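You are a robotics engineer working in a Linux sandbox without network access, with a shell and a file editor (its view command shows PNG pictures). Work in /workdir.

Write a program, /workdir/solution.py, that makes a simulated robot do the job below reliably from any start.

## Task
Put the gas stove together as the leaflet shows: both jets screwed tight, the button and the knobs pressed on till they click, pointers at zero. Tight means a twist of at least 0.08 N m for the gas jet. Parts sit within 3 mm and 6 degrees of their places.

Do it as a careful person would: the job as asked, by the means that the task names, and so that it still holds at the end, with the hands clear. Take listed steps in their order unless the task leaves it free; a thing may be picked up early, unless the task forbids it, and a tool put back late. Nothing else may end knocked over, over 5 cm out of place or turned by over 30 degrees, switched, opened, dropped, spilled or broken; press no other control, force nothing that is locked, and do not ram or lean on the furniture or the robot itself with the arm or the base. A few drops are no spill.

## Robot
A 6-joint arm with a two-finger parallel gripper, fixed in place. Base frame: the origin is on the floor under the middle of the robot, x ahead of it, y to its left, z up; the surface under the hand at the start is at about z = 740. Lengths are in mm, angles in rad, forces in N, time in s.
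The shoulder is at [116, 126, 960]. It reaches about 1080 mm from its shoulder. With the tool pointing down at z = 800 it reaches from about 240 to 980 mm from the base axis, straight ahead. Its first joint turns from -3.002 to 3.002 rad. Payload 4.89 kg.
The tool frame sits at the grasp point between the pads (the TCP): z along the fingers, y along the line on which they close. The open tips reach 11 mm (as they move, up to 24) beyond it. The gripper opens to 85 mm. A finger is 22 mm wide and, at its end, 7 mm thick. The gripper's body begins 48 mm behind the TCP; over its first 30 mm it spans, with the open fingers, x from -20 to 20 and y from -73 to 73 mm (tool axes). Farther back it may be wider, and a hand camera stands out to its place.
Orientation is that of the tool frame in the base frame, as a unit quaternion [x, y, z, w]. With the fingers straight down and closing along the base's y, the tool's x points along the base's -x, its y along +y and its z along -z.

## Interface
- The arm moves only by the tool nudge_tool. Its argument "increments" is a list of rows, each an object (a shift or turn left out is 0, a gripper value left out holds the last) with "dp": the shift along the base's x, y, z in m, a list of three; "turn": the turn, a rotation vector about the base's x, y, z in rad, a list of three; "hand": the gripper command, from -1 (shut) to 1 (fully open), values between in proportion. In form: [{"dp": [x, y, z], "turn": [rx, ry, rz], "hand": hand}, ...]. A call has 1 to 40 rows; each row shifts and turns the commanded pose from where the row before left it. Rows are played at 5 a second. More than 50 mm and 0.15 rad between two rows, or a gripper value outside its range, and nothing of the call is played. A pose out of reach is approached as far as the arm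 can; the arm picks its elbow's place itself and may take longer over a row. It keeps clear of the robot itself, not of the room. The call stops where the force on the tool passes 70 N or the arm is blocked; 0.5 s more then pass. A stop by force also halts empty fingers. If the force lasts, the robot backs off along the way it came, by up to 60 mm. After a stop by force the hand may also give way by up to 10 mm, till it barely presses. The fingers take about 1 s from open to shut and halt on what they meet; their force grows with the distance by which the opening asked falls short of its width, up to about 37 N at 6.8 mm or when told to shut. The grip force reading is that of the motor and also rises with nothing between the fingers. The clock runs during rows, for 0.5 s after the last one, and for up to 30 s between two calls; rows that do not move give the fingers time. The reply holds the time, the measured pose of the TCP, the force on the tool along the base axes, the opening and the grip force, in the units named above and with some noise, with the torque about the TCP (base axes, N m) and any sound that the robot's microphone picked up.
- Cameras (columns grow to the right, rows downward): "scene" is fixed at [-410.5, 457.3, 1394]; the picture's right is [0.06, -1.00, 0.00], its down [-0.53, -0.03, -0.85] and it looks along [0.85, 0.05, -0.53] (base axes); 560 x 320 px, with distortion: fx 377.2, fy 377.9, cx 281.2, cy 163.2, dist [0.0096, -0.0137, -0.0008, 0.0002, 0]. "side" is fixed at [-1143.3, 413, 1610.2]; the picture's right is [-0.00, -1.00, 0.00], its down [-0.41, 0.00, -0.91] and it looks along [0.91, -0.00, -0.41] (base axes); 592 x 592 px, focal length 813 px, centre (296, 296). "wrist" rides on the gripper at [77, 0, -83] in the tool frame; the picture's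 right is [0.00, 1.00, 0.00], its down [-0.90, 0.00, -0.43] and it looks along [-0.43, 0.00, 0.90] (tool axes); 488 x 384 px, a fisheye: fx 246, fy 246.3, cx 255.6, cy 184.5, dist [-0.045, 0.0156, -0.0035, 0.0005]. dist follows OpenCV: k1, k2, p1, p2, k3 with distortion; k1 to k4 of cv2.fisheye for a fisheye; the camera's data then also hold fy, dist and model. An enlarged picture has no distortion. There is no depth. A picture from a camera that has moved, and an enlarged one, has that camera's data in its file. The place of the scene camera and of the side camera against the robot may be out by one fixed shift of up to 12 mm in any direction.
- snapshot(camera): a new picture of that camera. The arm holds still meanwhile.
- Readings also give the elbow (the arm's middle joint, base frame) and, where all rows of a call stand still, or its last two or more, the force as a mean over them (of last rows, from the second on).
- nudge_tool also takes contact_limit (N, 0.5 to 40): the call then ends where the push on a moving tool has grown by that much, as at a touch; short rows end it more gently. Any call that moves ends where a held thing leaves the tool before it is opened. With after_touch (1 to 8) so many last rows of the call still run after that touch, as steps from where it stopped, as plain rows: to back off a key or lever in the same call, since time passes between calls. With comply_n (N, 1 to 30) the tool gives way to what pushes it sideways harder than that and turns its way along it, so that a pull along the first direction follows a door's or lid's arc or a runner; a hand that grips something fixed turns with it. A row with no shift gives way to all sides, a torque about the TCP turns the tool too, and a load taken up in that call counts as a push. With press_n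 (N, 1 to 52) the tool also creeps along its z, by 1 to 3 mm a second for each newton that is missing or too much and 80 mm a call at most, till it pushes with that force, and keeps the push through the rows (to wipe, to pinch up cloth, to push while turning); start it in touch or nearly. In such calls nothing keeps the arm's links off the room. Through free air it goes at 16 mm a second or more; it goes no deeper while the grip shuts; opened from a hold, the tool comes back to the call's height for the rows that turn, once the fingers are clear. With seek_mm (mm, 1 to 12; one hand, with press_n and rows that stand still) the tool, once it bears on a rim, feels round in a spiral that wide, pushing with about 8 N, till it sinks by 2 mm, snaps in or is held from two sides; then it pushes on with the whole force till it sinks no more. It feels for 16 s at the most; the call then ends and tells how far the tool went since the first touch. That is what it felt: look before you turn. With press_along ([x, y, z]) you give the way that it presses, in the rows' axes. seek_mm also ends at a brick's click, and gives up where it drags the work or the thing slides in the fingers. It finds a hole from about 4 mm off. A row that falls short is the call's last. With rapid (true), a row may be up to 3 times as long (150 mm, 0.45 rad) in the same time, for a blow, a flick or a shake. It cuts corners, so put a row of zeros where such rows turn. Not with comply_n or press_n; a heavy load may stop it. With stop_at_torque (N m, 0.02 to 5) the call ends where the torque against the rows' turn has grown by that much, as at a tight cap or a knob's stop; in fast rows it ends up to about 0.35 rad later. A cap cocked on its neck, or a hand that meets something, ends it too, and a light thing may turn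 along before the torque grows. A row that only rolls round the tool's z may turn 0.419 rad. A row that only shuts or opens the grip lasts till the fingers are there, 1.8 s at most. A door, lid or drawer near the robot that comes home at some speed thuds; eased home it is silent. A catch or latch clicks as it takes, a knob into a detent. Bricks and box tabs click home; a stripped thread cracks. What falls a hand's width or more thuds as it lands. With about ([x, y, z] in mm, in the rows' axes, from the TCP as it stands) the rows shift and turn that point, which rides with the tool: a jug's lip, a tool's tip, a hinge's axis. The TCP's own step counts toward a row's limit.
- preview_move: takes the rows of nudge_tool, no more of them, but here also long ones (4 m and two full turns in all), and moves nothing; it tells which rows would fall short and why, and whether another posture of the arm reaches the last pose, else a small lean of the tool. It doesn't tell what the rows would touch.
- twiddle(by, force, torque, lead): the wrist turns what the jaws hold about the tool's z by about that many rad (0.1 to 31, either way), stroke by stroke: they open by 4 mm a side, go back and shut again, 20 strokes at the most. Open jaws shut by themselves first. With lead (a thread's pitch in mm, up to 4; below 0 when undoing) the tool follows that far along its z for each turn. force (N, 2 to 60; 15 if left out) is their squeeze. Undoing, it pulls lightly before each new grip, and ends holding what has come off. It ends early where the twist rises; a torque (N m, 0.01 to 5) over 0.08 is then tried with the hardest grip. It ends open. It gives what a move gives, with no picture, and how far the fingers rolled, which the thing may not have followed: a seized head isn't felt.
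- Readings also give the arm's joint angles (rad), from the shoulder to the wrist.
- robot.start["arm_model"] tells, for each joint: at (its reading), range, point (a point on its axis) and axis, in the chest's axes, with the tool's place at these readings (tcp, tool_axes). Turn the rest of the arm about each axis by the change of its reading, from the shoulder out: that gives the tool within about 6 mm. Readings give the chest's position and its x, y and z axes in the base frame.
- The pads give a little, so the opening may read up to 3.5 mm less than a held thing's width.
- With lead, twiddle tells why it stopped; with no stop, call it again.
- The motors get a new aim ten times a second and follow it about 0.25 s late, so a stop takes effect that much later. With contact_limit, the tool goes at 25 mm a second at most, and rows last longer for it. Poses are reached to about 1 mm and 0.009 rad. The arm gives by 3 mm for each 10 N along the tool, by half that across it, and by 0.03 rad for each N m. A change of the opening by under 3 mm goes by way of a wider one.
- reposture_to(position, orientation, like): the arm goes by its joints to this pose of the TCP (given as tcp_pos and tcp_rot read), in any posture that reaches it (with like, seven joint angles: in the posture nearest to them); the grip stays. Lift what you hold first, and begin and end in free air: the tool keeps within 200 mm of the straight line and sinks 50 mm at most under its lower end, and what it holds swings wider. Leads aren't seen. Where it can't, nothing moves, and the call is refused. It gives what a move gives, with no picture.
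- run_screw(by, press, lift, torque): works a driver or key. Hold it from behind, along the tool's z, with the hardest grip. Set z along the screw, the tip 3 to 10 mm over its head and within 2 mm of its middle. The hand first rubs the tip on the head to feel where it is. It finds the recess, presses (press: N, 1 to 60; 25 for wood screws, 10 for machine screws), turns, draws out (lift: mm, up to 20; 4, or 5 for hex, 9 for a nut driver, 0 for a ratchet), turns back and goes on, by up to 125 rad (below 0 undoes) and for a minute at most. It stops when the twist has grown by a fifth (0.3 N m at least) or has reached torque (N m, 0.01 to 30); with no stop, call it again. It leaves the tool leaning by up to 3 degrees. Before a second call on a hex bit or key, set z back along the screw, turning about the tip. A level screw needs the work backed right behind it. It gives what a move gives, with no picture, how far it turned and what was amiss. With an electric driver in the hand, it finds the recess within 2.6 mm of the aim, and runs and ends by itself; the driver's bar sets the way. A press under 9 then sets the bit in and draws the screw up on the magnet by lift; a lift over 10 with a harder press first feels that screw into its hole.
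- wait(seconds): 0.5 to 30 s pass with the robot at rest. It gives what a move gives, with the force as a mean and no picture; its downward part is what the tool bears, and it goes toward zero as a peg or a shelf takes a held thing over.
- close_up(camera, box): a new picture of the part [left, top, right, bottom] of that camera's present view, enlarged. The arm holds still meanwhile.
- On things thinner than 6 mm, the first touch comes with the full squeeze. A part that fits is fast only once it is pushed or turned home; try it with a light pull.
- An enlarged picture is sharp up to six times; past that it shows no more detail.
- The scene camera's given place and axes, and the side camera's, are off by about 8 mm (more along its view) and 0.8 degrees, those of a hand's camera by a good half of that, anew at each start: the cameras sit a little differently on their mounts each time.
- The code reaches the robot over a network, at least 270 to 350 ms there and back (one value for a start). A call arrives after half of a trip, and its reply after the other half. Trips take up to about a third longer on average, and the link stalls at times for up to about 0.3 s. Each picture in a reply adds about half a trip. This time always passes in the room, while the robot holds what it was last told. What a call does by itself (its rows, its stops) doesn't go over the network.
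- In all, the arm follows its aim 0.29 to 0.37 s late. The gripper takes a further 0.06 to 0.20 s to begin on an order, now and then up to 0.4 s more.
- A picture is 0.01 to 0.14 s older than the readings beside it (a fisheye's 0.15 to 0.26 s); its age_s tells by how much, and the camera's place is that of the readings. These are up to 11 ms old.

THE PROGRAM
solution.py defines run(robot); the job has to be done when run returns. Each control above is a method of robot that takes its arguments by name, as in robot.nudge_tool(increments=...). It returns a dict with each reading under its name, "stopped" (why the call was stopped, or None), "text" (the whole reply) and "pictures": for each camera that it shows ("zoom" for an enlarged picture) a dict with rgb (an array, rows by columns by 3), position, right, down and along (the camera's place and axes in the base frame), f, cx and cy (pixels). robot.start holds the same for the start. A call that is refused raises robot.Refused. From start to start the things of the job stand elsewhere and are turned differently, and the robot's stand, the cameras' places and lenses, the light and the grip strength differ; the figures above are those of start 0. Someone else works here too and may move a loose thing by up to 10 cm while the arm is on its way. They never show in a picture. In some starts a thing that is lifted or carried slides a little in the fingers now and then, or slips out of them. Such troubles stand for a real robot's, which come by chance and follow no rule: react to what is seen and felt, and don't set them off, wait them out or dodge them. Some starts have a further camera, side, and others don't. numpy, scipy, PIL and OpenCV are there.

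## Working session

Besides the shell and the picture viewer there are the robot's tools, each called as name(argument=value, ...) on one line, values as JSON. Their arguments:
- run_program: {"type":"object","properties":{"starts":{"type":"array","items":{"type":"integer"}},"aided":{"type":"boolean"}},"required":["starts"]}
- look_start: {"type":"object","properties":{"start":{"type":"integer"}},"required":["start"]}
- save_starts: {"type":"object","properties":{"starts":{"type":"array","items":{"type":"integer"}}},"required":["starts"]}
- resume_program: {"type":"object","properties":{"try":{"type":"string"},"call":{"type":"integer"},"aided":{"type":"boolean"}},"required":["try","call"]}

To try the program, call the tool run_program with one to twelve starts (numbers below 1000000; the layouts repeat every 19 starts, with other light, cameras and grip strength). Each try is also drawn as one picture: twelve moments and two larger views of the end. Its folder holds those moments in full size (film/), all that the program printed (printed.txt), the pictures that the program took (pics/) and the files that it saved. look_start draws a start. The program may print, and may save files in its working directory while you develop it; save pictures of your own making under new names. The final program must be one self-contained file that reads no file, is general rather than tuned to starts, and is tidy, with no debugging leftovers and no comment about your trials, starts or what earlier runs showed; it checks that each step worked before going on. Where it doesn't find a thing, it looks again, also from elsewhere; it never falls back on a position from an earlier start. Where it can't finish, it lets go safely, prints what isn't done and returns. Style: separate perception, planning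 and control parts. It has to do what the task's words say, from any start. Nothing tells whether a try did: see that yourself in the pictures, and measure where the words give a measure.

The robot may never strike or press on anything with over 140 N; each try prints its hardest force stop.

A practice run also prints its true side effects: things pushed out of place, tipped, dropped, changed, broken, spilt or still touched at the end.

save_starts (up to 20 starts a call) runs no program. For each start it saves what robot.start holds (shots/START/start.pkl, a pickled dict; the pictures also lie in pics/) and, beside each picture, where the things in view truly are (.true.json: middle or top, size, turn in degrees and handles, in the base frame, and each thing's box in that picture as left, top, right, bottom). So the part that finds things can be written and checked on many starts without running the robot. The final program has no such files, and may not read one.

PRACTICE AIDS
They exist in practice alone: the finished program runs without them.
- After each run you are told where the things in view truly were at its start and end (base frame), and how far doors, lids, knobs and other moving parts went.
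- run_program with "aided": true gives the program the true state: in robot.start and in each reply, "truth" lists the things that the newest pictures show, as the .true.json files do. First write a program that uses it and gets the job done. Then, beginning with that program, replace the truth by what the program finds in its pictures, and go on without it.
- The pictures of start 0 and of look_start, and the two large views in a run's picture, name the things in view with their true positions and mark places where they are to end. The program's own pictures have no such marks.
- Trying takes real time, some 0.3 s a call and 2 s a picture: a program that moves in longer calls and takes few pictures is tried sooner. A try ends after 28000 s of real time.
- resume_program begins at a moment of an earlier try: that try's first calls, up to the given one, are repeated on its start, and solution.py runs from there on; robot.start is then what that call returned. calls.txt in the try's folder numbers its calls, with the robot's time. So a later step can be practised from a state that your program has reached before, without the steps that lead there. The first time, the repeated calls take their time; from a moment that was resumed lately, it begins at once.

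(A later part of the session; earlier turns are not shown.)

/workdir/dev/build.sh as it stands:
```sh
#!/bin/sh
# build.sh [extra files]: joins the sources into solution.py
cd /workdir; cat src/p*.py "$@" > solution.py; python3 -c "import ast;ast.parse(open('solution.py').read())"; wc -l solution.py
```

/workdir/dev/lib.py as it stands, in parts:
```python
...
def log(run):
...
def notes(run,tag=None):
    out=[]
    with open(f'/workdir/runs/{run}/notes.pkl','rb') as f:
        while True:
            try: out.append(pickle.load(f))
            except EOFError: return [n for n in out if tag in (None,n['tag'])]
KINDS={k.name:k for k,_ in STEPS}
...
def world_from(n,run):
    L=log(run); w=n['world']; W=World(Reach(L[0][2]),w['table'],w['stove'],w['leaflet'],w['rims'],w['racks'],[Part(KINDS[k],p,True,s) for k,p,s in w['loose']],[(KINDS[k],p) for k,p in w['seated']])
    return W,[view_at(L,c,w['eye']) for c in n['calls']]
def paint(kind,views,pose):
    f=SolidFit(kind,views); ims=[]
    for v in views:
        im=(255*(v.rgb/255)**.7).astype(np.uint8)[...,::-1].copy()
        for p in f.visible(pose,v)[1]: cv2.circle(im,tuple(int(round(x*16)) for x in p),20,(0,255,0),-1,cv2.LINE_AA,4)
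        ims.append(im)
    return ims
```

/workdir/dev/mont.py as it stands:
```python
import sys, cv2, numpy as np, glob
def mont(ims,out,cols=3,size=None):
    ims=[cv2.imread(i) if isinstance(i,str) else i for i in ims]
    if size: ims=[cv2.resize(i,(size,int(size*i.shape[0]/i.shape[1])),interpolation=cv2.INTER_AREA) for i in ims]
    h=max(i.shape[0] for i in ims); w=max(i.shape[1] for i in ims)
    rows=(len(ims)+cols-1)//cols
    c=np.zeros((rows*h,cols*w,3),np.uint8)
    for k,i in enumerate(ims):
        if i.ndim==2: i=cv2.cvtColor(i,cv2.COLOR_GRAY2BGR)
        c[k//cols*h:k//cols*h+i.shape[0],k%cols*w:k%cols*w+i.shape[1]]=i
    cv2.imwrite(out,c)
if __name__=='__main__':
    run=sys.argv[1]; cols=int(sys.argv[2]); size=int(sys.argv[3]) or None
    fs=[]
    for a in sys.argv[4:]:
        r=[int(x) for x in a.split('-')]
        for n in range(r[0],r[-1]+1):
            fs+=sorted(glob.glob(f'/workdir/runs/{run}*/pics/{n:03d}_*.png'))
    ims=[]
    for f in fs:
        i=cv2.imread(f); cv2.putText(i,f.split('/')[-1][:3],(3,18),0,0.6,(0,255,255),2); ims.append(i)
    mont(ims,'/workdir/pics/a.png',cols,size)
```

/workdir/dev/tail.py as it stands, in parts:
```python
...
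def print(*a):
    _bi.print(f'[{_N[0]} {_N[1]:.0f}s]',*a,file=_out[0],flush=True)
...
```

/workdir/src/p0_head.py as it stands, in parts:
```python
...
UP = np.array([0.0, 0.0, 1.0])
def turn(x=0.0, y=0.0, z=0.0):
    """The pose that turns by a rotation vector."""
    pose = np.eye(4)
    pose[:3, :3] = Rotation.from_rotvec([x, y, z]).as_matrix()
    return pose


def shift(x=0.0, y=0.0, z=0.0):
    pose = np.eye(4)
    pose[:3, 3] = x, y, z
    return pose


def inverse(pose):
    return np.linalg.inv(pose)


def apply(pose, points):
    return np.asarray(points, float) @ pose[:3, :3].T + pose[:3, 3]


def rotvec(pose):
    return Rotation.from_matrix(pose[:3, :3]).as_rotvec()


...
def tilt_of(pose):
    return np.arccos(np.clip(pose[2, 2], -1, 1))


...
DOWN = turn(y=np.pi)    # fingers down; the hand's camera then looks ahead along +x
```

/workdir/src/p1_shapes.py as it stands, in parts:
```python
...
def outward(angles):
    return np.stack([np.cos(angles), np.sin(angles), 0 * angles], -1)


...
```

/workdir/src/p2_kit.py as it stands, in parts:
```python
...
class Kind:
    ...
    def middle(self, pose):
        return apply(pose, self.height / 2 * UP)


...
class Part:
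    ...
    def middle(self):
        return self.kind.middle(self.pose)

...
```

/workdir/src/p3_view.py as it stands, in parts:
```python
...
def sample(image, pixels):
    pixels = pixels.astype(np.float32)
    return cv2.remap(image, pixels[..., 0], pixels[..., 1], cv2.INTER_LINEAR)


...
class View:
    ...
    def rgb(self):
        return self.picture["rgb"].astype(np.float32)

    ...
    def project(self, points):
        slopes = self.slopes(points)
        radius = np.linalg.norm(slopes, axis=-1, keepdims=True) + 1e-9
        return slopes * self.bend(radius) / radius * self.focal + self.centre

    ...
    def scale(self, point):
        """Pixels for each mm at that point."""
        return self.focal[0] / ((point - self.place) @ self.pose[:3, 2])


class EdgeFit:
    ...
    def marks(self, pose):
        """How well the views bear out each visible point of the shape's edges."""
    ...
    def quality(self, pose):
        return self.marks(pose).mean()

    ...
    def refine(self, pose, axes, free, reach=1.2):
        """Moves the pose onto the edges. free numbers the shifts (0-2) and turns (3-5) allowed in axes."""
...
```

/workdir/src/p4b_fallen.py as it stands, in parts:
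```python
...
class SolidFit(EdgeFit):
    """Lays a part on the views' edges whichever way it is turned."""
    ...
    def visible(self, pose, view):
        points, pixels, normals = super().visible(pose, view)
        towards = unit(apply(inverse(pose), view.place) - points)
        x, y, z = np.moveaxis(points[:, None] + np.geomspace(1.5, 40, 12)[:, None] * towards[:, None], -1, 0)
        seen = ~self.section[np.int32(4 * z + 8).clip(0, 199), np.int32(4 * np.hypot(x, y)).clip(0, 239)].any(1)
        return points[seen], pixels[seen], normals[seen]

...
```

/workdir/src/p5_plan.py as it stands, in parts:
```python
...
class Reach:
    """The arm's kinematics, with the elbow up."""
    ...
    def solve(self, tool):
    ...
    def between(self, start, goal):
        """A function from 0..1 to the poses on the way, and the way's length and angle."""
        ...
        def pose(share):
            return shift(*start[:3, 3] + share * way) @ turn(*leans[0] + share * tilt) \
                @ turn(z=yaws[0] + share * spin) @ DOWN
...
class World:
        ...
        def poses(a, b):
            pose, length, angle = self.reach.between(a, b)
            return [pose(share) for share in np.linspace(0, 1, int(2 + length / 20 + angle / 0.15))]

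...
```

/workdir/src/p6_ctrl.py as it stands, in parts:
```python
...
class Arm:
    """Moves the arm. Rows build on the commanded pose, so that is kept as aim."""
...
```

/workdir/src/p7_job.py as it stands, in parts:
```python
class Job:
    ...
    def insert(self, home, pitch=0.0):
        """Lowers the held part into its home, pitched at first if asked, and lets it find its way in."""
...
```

View /workdir/pics/a.png

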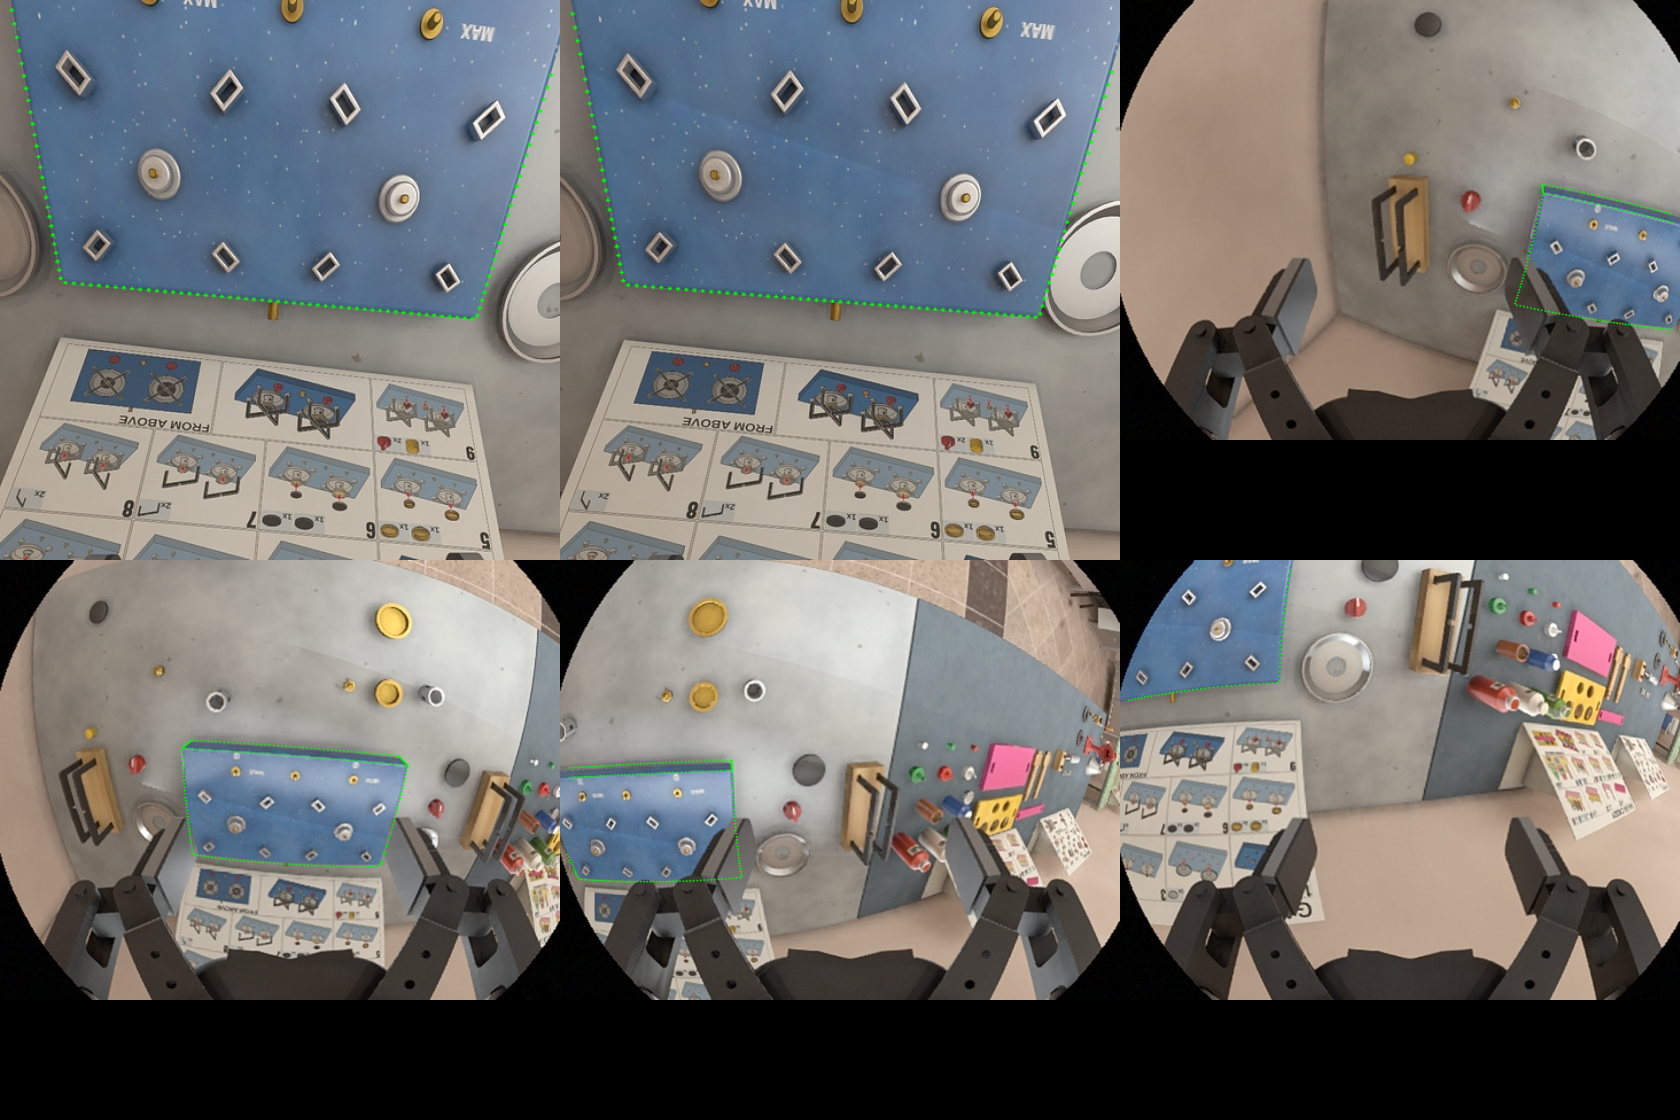

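```bash
cd /workdir; cat > dev/x_lean.py <<'E'

import pickle,re
def run(robot):
    arm=Arm(robot); R=arm.reach; out=[]
    for r,z,lean,d,sg in product((380,500,620,740),(815,950),(0.6,0.85,1.1),range(8),(1,-1)):
        p=R.base*[1,1,0]+r*outward(np.array(0.3))+z*UP
        tool=shift(*p)@turn(z=0.3+d*np.pi/4)@DOWN@turn(y=sg*lean)
        f,_,_=R.between(arm.aim,tool); poses=[f(s) for s in np.linspace(0,1,9)]
        rows=[dict(dp=list((b-a)[:3,3]/1000),turn=list(rotvec(b@inverse(a)))) for a,b in zip(poses,poses[1:])]
        try: t=robot.preview_move(increments=rows)['text']
        except robot.Refused as e: t='REF '+str(e)
        out.append((r,z,lean,d,sg,tool,tuple(R.solve(tool)[:4]),t))
    pickle.dump(out,open('lean.pkl','wb'))
E
dev/build.sh dev/x_lean.py
```

```text
2087 solution.py
```

run_program(starts=[0])

```text
start 0: the program ran to its end; ended at 159 s after 384 calls; force stops 0; side effects: none; picture: runs/020_start0/film.png
truly, at the start (base frame, mm): gas stove body middle [527.0, 476.0, 775.0], turned -47.0 degrees; drip dish middle [389.0, 709.0, 749.0], turned -42.0 degrees; mixer tube middle [286.0, 556.0, 760.0], turned 157.0 degrees; large flame crown middle [146.0, 642.0, 752.0], turned 115.0 degrees; large burner cap middle [362.0, 356.0, 747.0], turned -82.0 degrees; lower pan bar middle [286.0, 800.0, 793.0], turned 50.0 degrees; upper pan bar middle [255.0, 825.0, 793.0], turned 50.0 degrees; drip dish middle [788.0, 374.0, 749.0], turned -46.0 degrees; mixer tube middle [459.0, 230.0, 760.0], turned 89.0 degrees; small flame crown middle [844.0, 115.0, 752.0], turned -178.0 degrees; small burner cap middle [633.0, 134.0, 747.0], turned -33.0 degrees; lower pan bar middle [837.0, 279.0, 793.0], turned 42.0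 degrees; upper pan bar middle [864.0, 249.0, 793.0], turned 42.0 degrees; gas jet middle [288.0, 455.0, 748.0], turned 13.0 degrees; stove knob middle [307.0, 634.0, 753.0], turned -53.0 degrees; gas jet middle [378.0, 252.0, 748.0], turned 139.0 degrees
truly, at the end (base frame, mm): gas stove body middle [527.0, 476.0, 775.0], turned -47.0 degrees; drip dish middle [389.0, 709.0, 749.0], turned -42.0 degrees; mixer tube middle [286.0, 556.0, 760.0], turned 157.0 degrees; large flame crown middle [146.0, 642.0, 752.0], turned 115.0 degrees; large burner cap middle [362.0, 356.0, 747.0], turned -82.0 degrees; lower pan bar middle [286.0, 800.0, 793.0], turned 50.0 degrees; upper pan bar middle [255.0, 825.0, 793.0], turned 50.0 degrees; drip dish middle [788.0, 374.0, 749.0], turned -46.0 degrees; mixer tube middle [459.0, 230.0, 760.0], turned 89.0 degrees; small flame crown middle [844.0, 115.0, 752.0], turned -178.0 degrees; small burner cap middle [633.0, 134.0, 747.0], turned -33.0 degrees; lower pan bar middle [837.0, 279.0, 793.0], turned 42.0 degrees; upper pan bar middle [864.0, 249.0, 793.0], turned 42.0 degrees; gas jet middle [288.0, 455.0, 748.0], turned 13.0 degrees; stove knob middle [307.0, 634.0, 753.0], turned -53.0 degrees; gas jet middle [378.0, 252.0, 748.0], turned 139.0 degrees
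```

```bash
cd /workdir; python3 - <<'E'
import pickle,collections,re,numpy as np
o=pickle.load(open('runs/020_start0/lean.pkl','rb'))
c=collections.Counter(re.sub(r'[-\d.]+','#',t[-1])[:170] for t in o)
for k,v in c.most_common(8): print(v,repr(k))
bad=[t for t in o if t[6][0]>8 and t[6][1]>0 and abs(t[6][3])<2.95 and 'short' in t[-1]]
print(len(bad),sum(t[6][0]>8 and t[6][1]>0 and abs(t[6][3])<2.95 for t in o))
left=np.array([-np.sin(.3),np.cos(.3),0]);out=np.array([np.cos(.3),np.sin(.3),0])
for t in bad[:40]: print(t[:5],np.round([t[5][:3,2]@out,t[5][:3,2]@left],2),np.round(t[6],2),re.findall(r'row \d.*',t[-1])[-1][:110])
E
```

```text
354 'every row is in reach'
12 'would fall short: row # (row #: joint # at its end (# is at the shoulder); short by # mm and # rad; no clear posture reaches the last pose from here; it does with the too'
4 "would fall short: row # (row #: the arm would meet the robot's body; short by # mm and # rad; another posture of the arm reaches the last pose)"
4 "would fall short: row #, # (row #: the arm would meet the robot's body; short by # mm and # rad; another posture of the arm reaches the last pose)"
4 'would fall short: row #, # (row #: joint # at its end (# is at the shoulder); short by # mm and # rad; no clear posture reaches the last pose from here; it does with the '
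2 "would fall short: row #, #, # (row #: the arm would meet the robot's body; short by # mm and # rad; no clear posture reaches the last pose from here; it does with the too"
2 'would fall short: row #, # (row #: joint # at its end (# is at the shoulder); short by # mm and # rad; no clear posture reaches the last pose from here)'
2 'would fall short: row #, #, # (row #: joint # at its end (# is at the shoulder); short by # mm and # rad; no clear posture reaches the last pose from here)'
0 305
```

```bash
cd /workdir; cat > dev/t_bar.py <<'E'
import sys; sys.path.insert(0,'dev')
from lib import *
def darkness(fit,pose):
    out=[]
    for v in fit.views:
        pts,px,n=fit.visible(pose,v)
        if not len(px): continue
        core=apply(pose,fit.core); c=v.project(core)
        n=n*np.sign(((px-c[cKDTree(c).query(px)[1]])*n).sum(1))[:,None]
        light=np.log(v.rgb.mean(-1)+8); d=max(2,1.5*v.scale(pose[:3,3]))
        a,b=sample(light,np.stack([px+d*n,px-d*n]))
        out.append(np.mean(np.clip((a-b)/0.2,-1,1)))
    return np.round(out,2)
run='019_start11'
ims=[]
for n in notes(run,'fallen'):
    if 'bar' not in n['kind']: continue
    W,views=world_from(n,run); k=KINDS[n['kind']]; fit=SolidFit(k,views)
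    ts=[t for t in n['truth'] if k.name in t['name']]; t=min(ts,key=lambda t:np.linalg.norm(np.array(t['centre'])-n['spot']))
    print(n['call'],'found q %.2f'%n['q'],round((fit.marks(n['pose'])-.25).sum()),darkness(fit,n['pose']),t['centre'],t['yaw'],t['tilt'],[round(v.scale(n['spot']),2) for v in views])
    if t['tilt']<10:
        for lean in (-1,1):
            p=shift(*t['centre'])@turn(z=np.radians(t['yaw']))@turn(x=lean*np.radians(t['tilt']))@shift(z=-47.5)
            p=fit.refine(p,np.eye(4),range(6),1.5)
            print('    true',(k.middle(p)-t['centre']).round(1),'q %.2f'%fit.quality(p),round((fit.marks(p)-.25).sum()),darkness(fit,p))
        if n['call'] in (556,597): ims+=paint(k,views,p)
mont(ims,'pics/a.png',3,488)
E
python3 dev/t_bar.py
```

```text
484 found q 0.72 246 [0.63 0.4  0.71] [631.0, 154.0, 834.0] -47.0 3 [np.float64(1.22), np.float64(1.23), np.float64(1.23)]
    true [-0.4  0.3 -1.5] q 0.72 246 [0.64 0.46 0.71]
    true [-0.3  0.1 -1.4] q 0.35 53 [0.52 0.36 0.38]
490 found q 0.73 248 [0.62 0.41 0.72] [631.0, 154.0, 834.0] -47.0 3 [np.float64(1.23), np.float64(1.23), np.float64(1.22)]
    true [-0.2  0.4 -1.3] q 0.73 248 [0.61 0.46 0.71]
    true [-0.   0.1 -1.6] q 0.35 54 [0.5  0.36 0.37]
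556 found q 0.54 148 [0.86 0.02 0.46] [620.0, 507.0, 794.0] 3.0 2 [np.float64(1.22), np.float64(1.22), np.float64(1.22)]
    true [ 0.2 -0.2 -0.9] q 0.64 205 [0.71 0.65 0.82]
    true [-0.1  0.4 -0.8] q 0.62 194 [0.71 0.68 0.69]
564 found q 0.48 118 [ 0.82 -0.09  0.42] [620.0, 507.0, 794.0] 3.0 2 [np.float64(1.22), np.float64(1.23), np.float64(1.22)]
    true [ 0.2 -0.  -1.2] q 0.59 179 [0.66 0.52 0.61]
    true [ 0.3  0.2 -1.1] q 0.60 183 [0.72 0.52 0.59]
597 found q 0.57 168 [0.58 0.44 0.66] [620.0, 507.0, 794.0] 3.0 2 [np.float64(1.22), np.float64(1.23), np.float64(1.22)]
    true [ 0.1  0.1 -1.1] q 0.64 202 [0.73 0.65 0.71]
    true [ 0.   0.4 -1.1] q 0.63 198 [0.75 0.65 0.74]
660 found q 0.67 216 [0.75 0.74 0.67] [808.0, 388.0, 766.0] 53.0 120 [np.float64(1.23), np.float64(1.21), np.float64(1.22)]
668 found q 0.68 219 [0.71 0.77 0.62] [808.0, 388.0, 766.0] 53.0 120 [np.float64(1.22), np.float64(1.22), np.float64(1.21)]
```

View /workdir/pics/a.png

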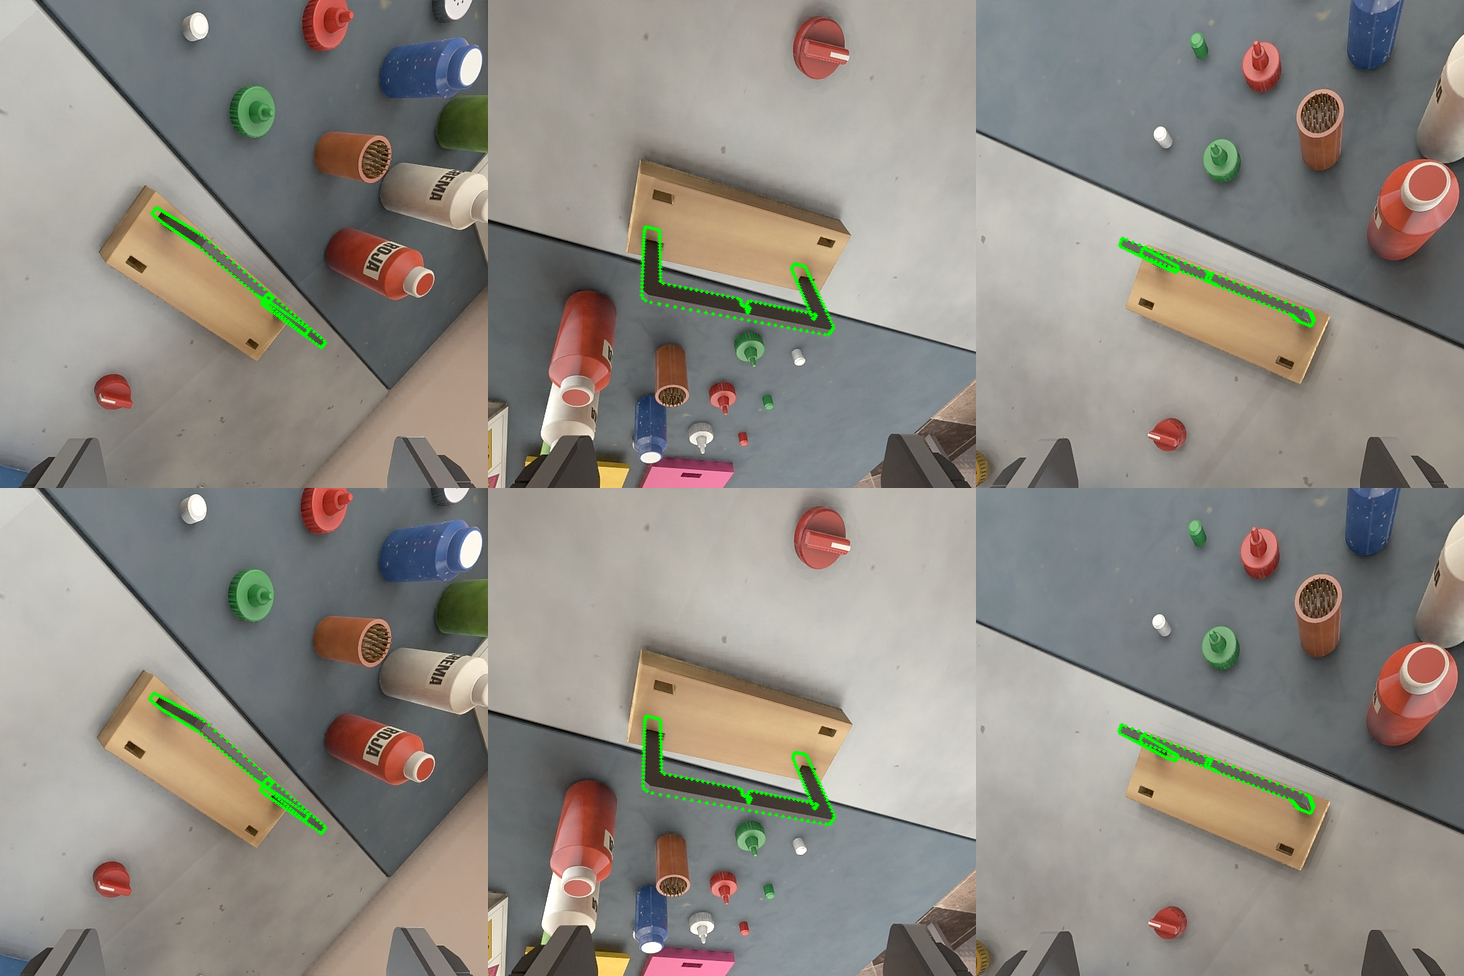

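```bash
cd /workdir; grep -n -B1 "ended early" runs/019_start0/out.txt runs/019_start11/out.txt | cut -c1-170 | head -24; python3 - <<'E'
import sys; sys.path.insert(0,'dev')
from lib import *
for run in ('019_start0','019_start11'):
    L=log(run); R=Reach(L[0][2]); k=0
    for c,(n,a,r) in enumerate(L):
        if 'out of reach' in r.get('text','') and k<3:
            k+=1
            def P(r):
                p=shift(*r['tcp_pos']); p[:3,:3]=Rotation.from_quat(r['tcp_rot']).as_matrix(); return p
            q=next(L[i][2] for i in range(c-1,0,-1) if 'tcp_pos' in L[i][2])
            p=P(q); rows=[]
            for row in a['increments']:
                p=p.copy(); p[:3,:3]=turn(*row['turn'])[:3,:3]@p[:3,:3]; p[:3,3]+=1000*np.array(row['dp']); rows.append(p)
            print(run,c,[l for l in r['text'].split('\n') if 'reach' in l],r['joint angles'],r['tcp_pos'],round(tilt_of(P(r)@DOWN),2),np.round(R.solve(P(r))[:4],2))
            print('   room',[round(R.solve(p).room,2) for p in rows][::2]); print('   spare',[round(R.solve(p).spare) for p in rows][::2])
E
```

```text
runs/019_start0/out.txt-279-[765 2671s]   seat  -> True over 0.9
runs/019_start0/out.txt:280:[767 2675s] a move ended early: out of reach
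--
runs/019_start11/out.txt-93-[286 860s]   odd_spots  -> [[1.03 242,187] [0.12 195,196] [0.11 280,157] [0.11 235,235] [0.00 541,67] [0.00 719,71] [0.00 576,33] [0.00 584,88
runs/019_start11/out.txt:94:[287 879s] a move ended early: out of reach
--
runs/019_start11/out.txt-211-[676 2121s]       nudge_tool {} z 979.8 F [-0.5, -0.3, -2.0] w 12.0 |  | thud
runs/019_start11/out.txt:212:[676 2121s] a move ended early: out of reach
runs/019_start11/out.txt:213:[677 2123s] a move ended early: out of reach
runs/019_start11/out.txt:214:[678 2124s] a move ended early: out of reach
runs/019_start11/out.txt:215:[679 2125s] a move ended early: out of reach
runs/019_start11/out.txt:216:[680 2126s] a move ended early: out of reach
runs/019_start11/out.txt:217:[681 2128s] a move ended early: out of reach
runs/019_start11/out.txt:218:[682 2129s] a move ended early: out of reach
runs/019_start11/out.txt:219:[683 2130s] a move ended early: out of reach
runs/019_start11/out.txt:220:[684 2131s] a move ended early: out of reach
runs/019_start11/out.txt:221:[685 2132s] a move ended early: out of reach
019_start0 767 ['out of reach, approached as far as the arm can: row 6 (row 6: joint 3 at its end (1 is at the shoulder); short by 5.0 mm and 0.0 rad)'] [1.005, 1.44, 0.0, 0.019, 0.492, 2.023, 2.859] [404.9, 596.5, 852.7] 1.03 [-0.04  1.48  1.    2.86]
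   room [np.float64(1.43), np.float64(1.46), np.float64(1.49), np.float64(1.49)]
   spare [23, 10, -4, -6]
019_start11 287 ["out of reach, approached as far as the arm can: row 24 (row 24: the arm would meet the robot's body; short by 25.0 mm and 0.0 rad)"] [1.005, -0.281, 0.0, 2.25, 2.012, 2.072, -0.157] [234.2, 307.2, 1008.6] 0.5 [463.2   -0.06   1.    -0.16]
   room [np.float64(0.9), np.float64(0.75), np.float64(0.59), np.float64(0.45), np.float64(0.33), np.float64(0.09), np.float64(-0.0), np.float64(-0.01), np.float64(-0.02), np.float64(0.0), np.float64(-0.0), np.float64(-0.06), np.float64(-0.07), np.float64(-0.01), np.float64(0.01), np.float64(0.01)]
   spare [161, 216, 270, 314, 346, 362, 364, 364, 363, 352, 361, 440, 529, 604, 615, 615]
019_start11 676 ["out of reach, approached as far as the arm can: row 24 (row 24: the arm would meet the robot's body; short by 4.0 mm and 0.035 rad)"] [0.347, 0.866, 0.0, 1.937, 4.519, 2.676, -0.133] [602.6, 108.9, 979.8] 1.64 [352.73   0.44   0.35  -0.13]
   room [np.float64(1.38), np.float64(1.43), np.float64(1.42), np.float64(1.38), np.float64(1.19), np.float64(1.0), np.float64(0.86), np.float64(0.76), np.float64(0.73), np.float64(0.65), np.float64(0.52), np.float64(0.44), np.float64(0.43), np.float64(0.43), np.float64(0.43), np.float64(0.43)]
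   spare [75, 61, 41, 44, 94, 153, 214, 275, 332, 375, 381, 353, 347, 330, 316, 316]
019_start11 677 ["out of reach, approached as far as the arm can: row 2 (row 2: the arm would meet the robot's body; short by 10.0 mm and 0.0 rad)"] [0.347, 0.866, 0.0, 1.932, 4.517, 2.677, -0.136] [603.4, 109.6, 981.1] 1.64 [351.7    0.44   0.35  -0.14]
   room [np.float64(0.44), np.float64(0.43), np.float64(0.43)]
   spare [353, 358, 360]
```

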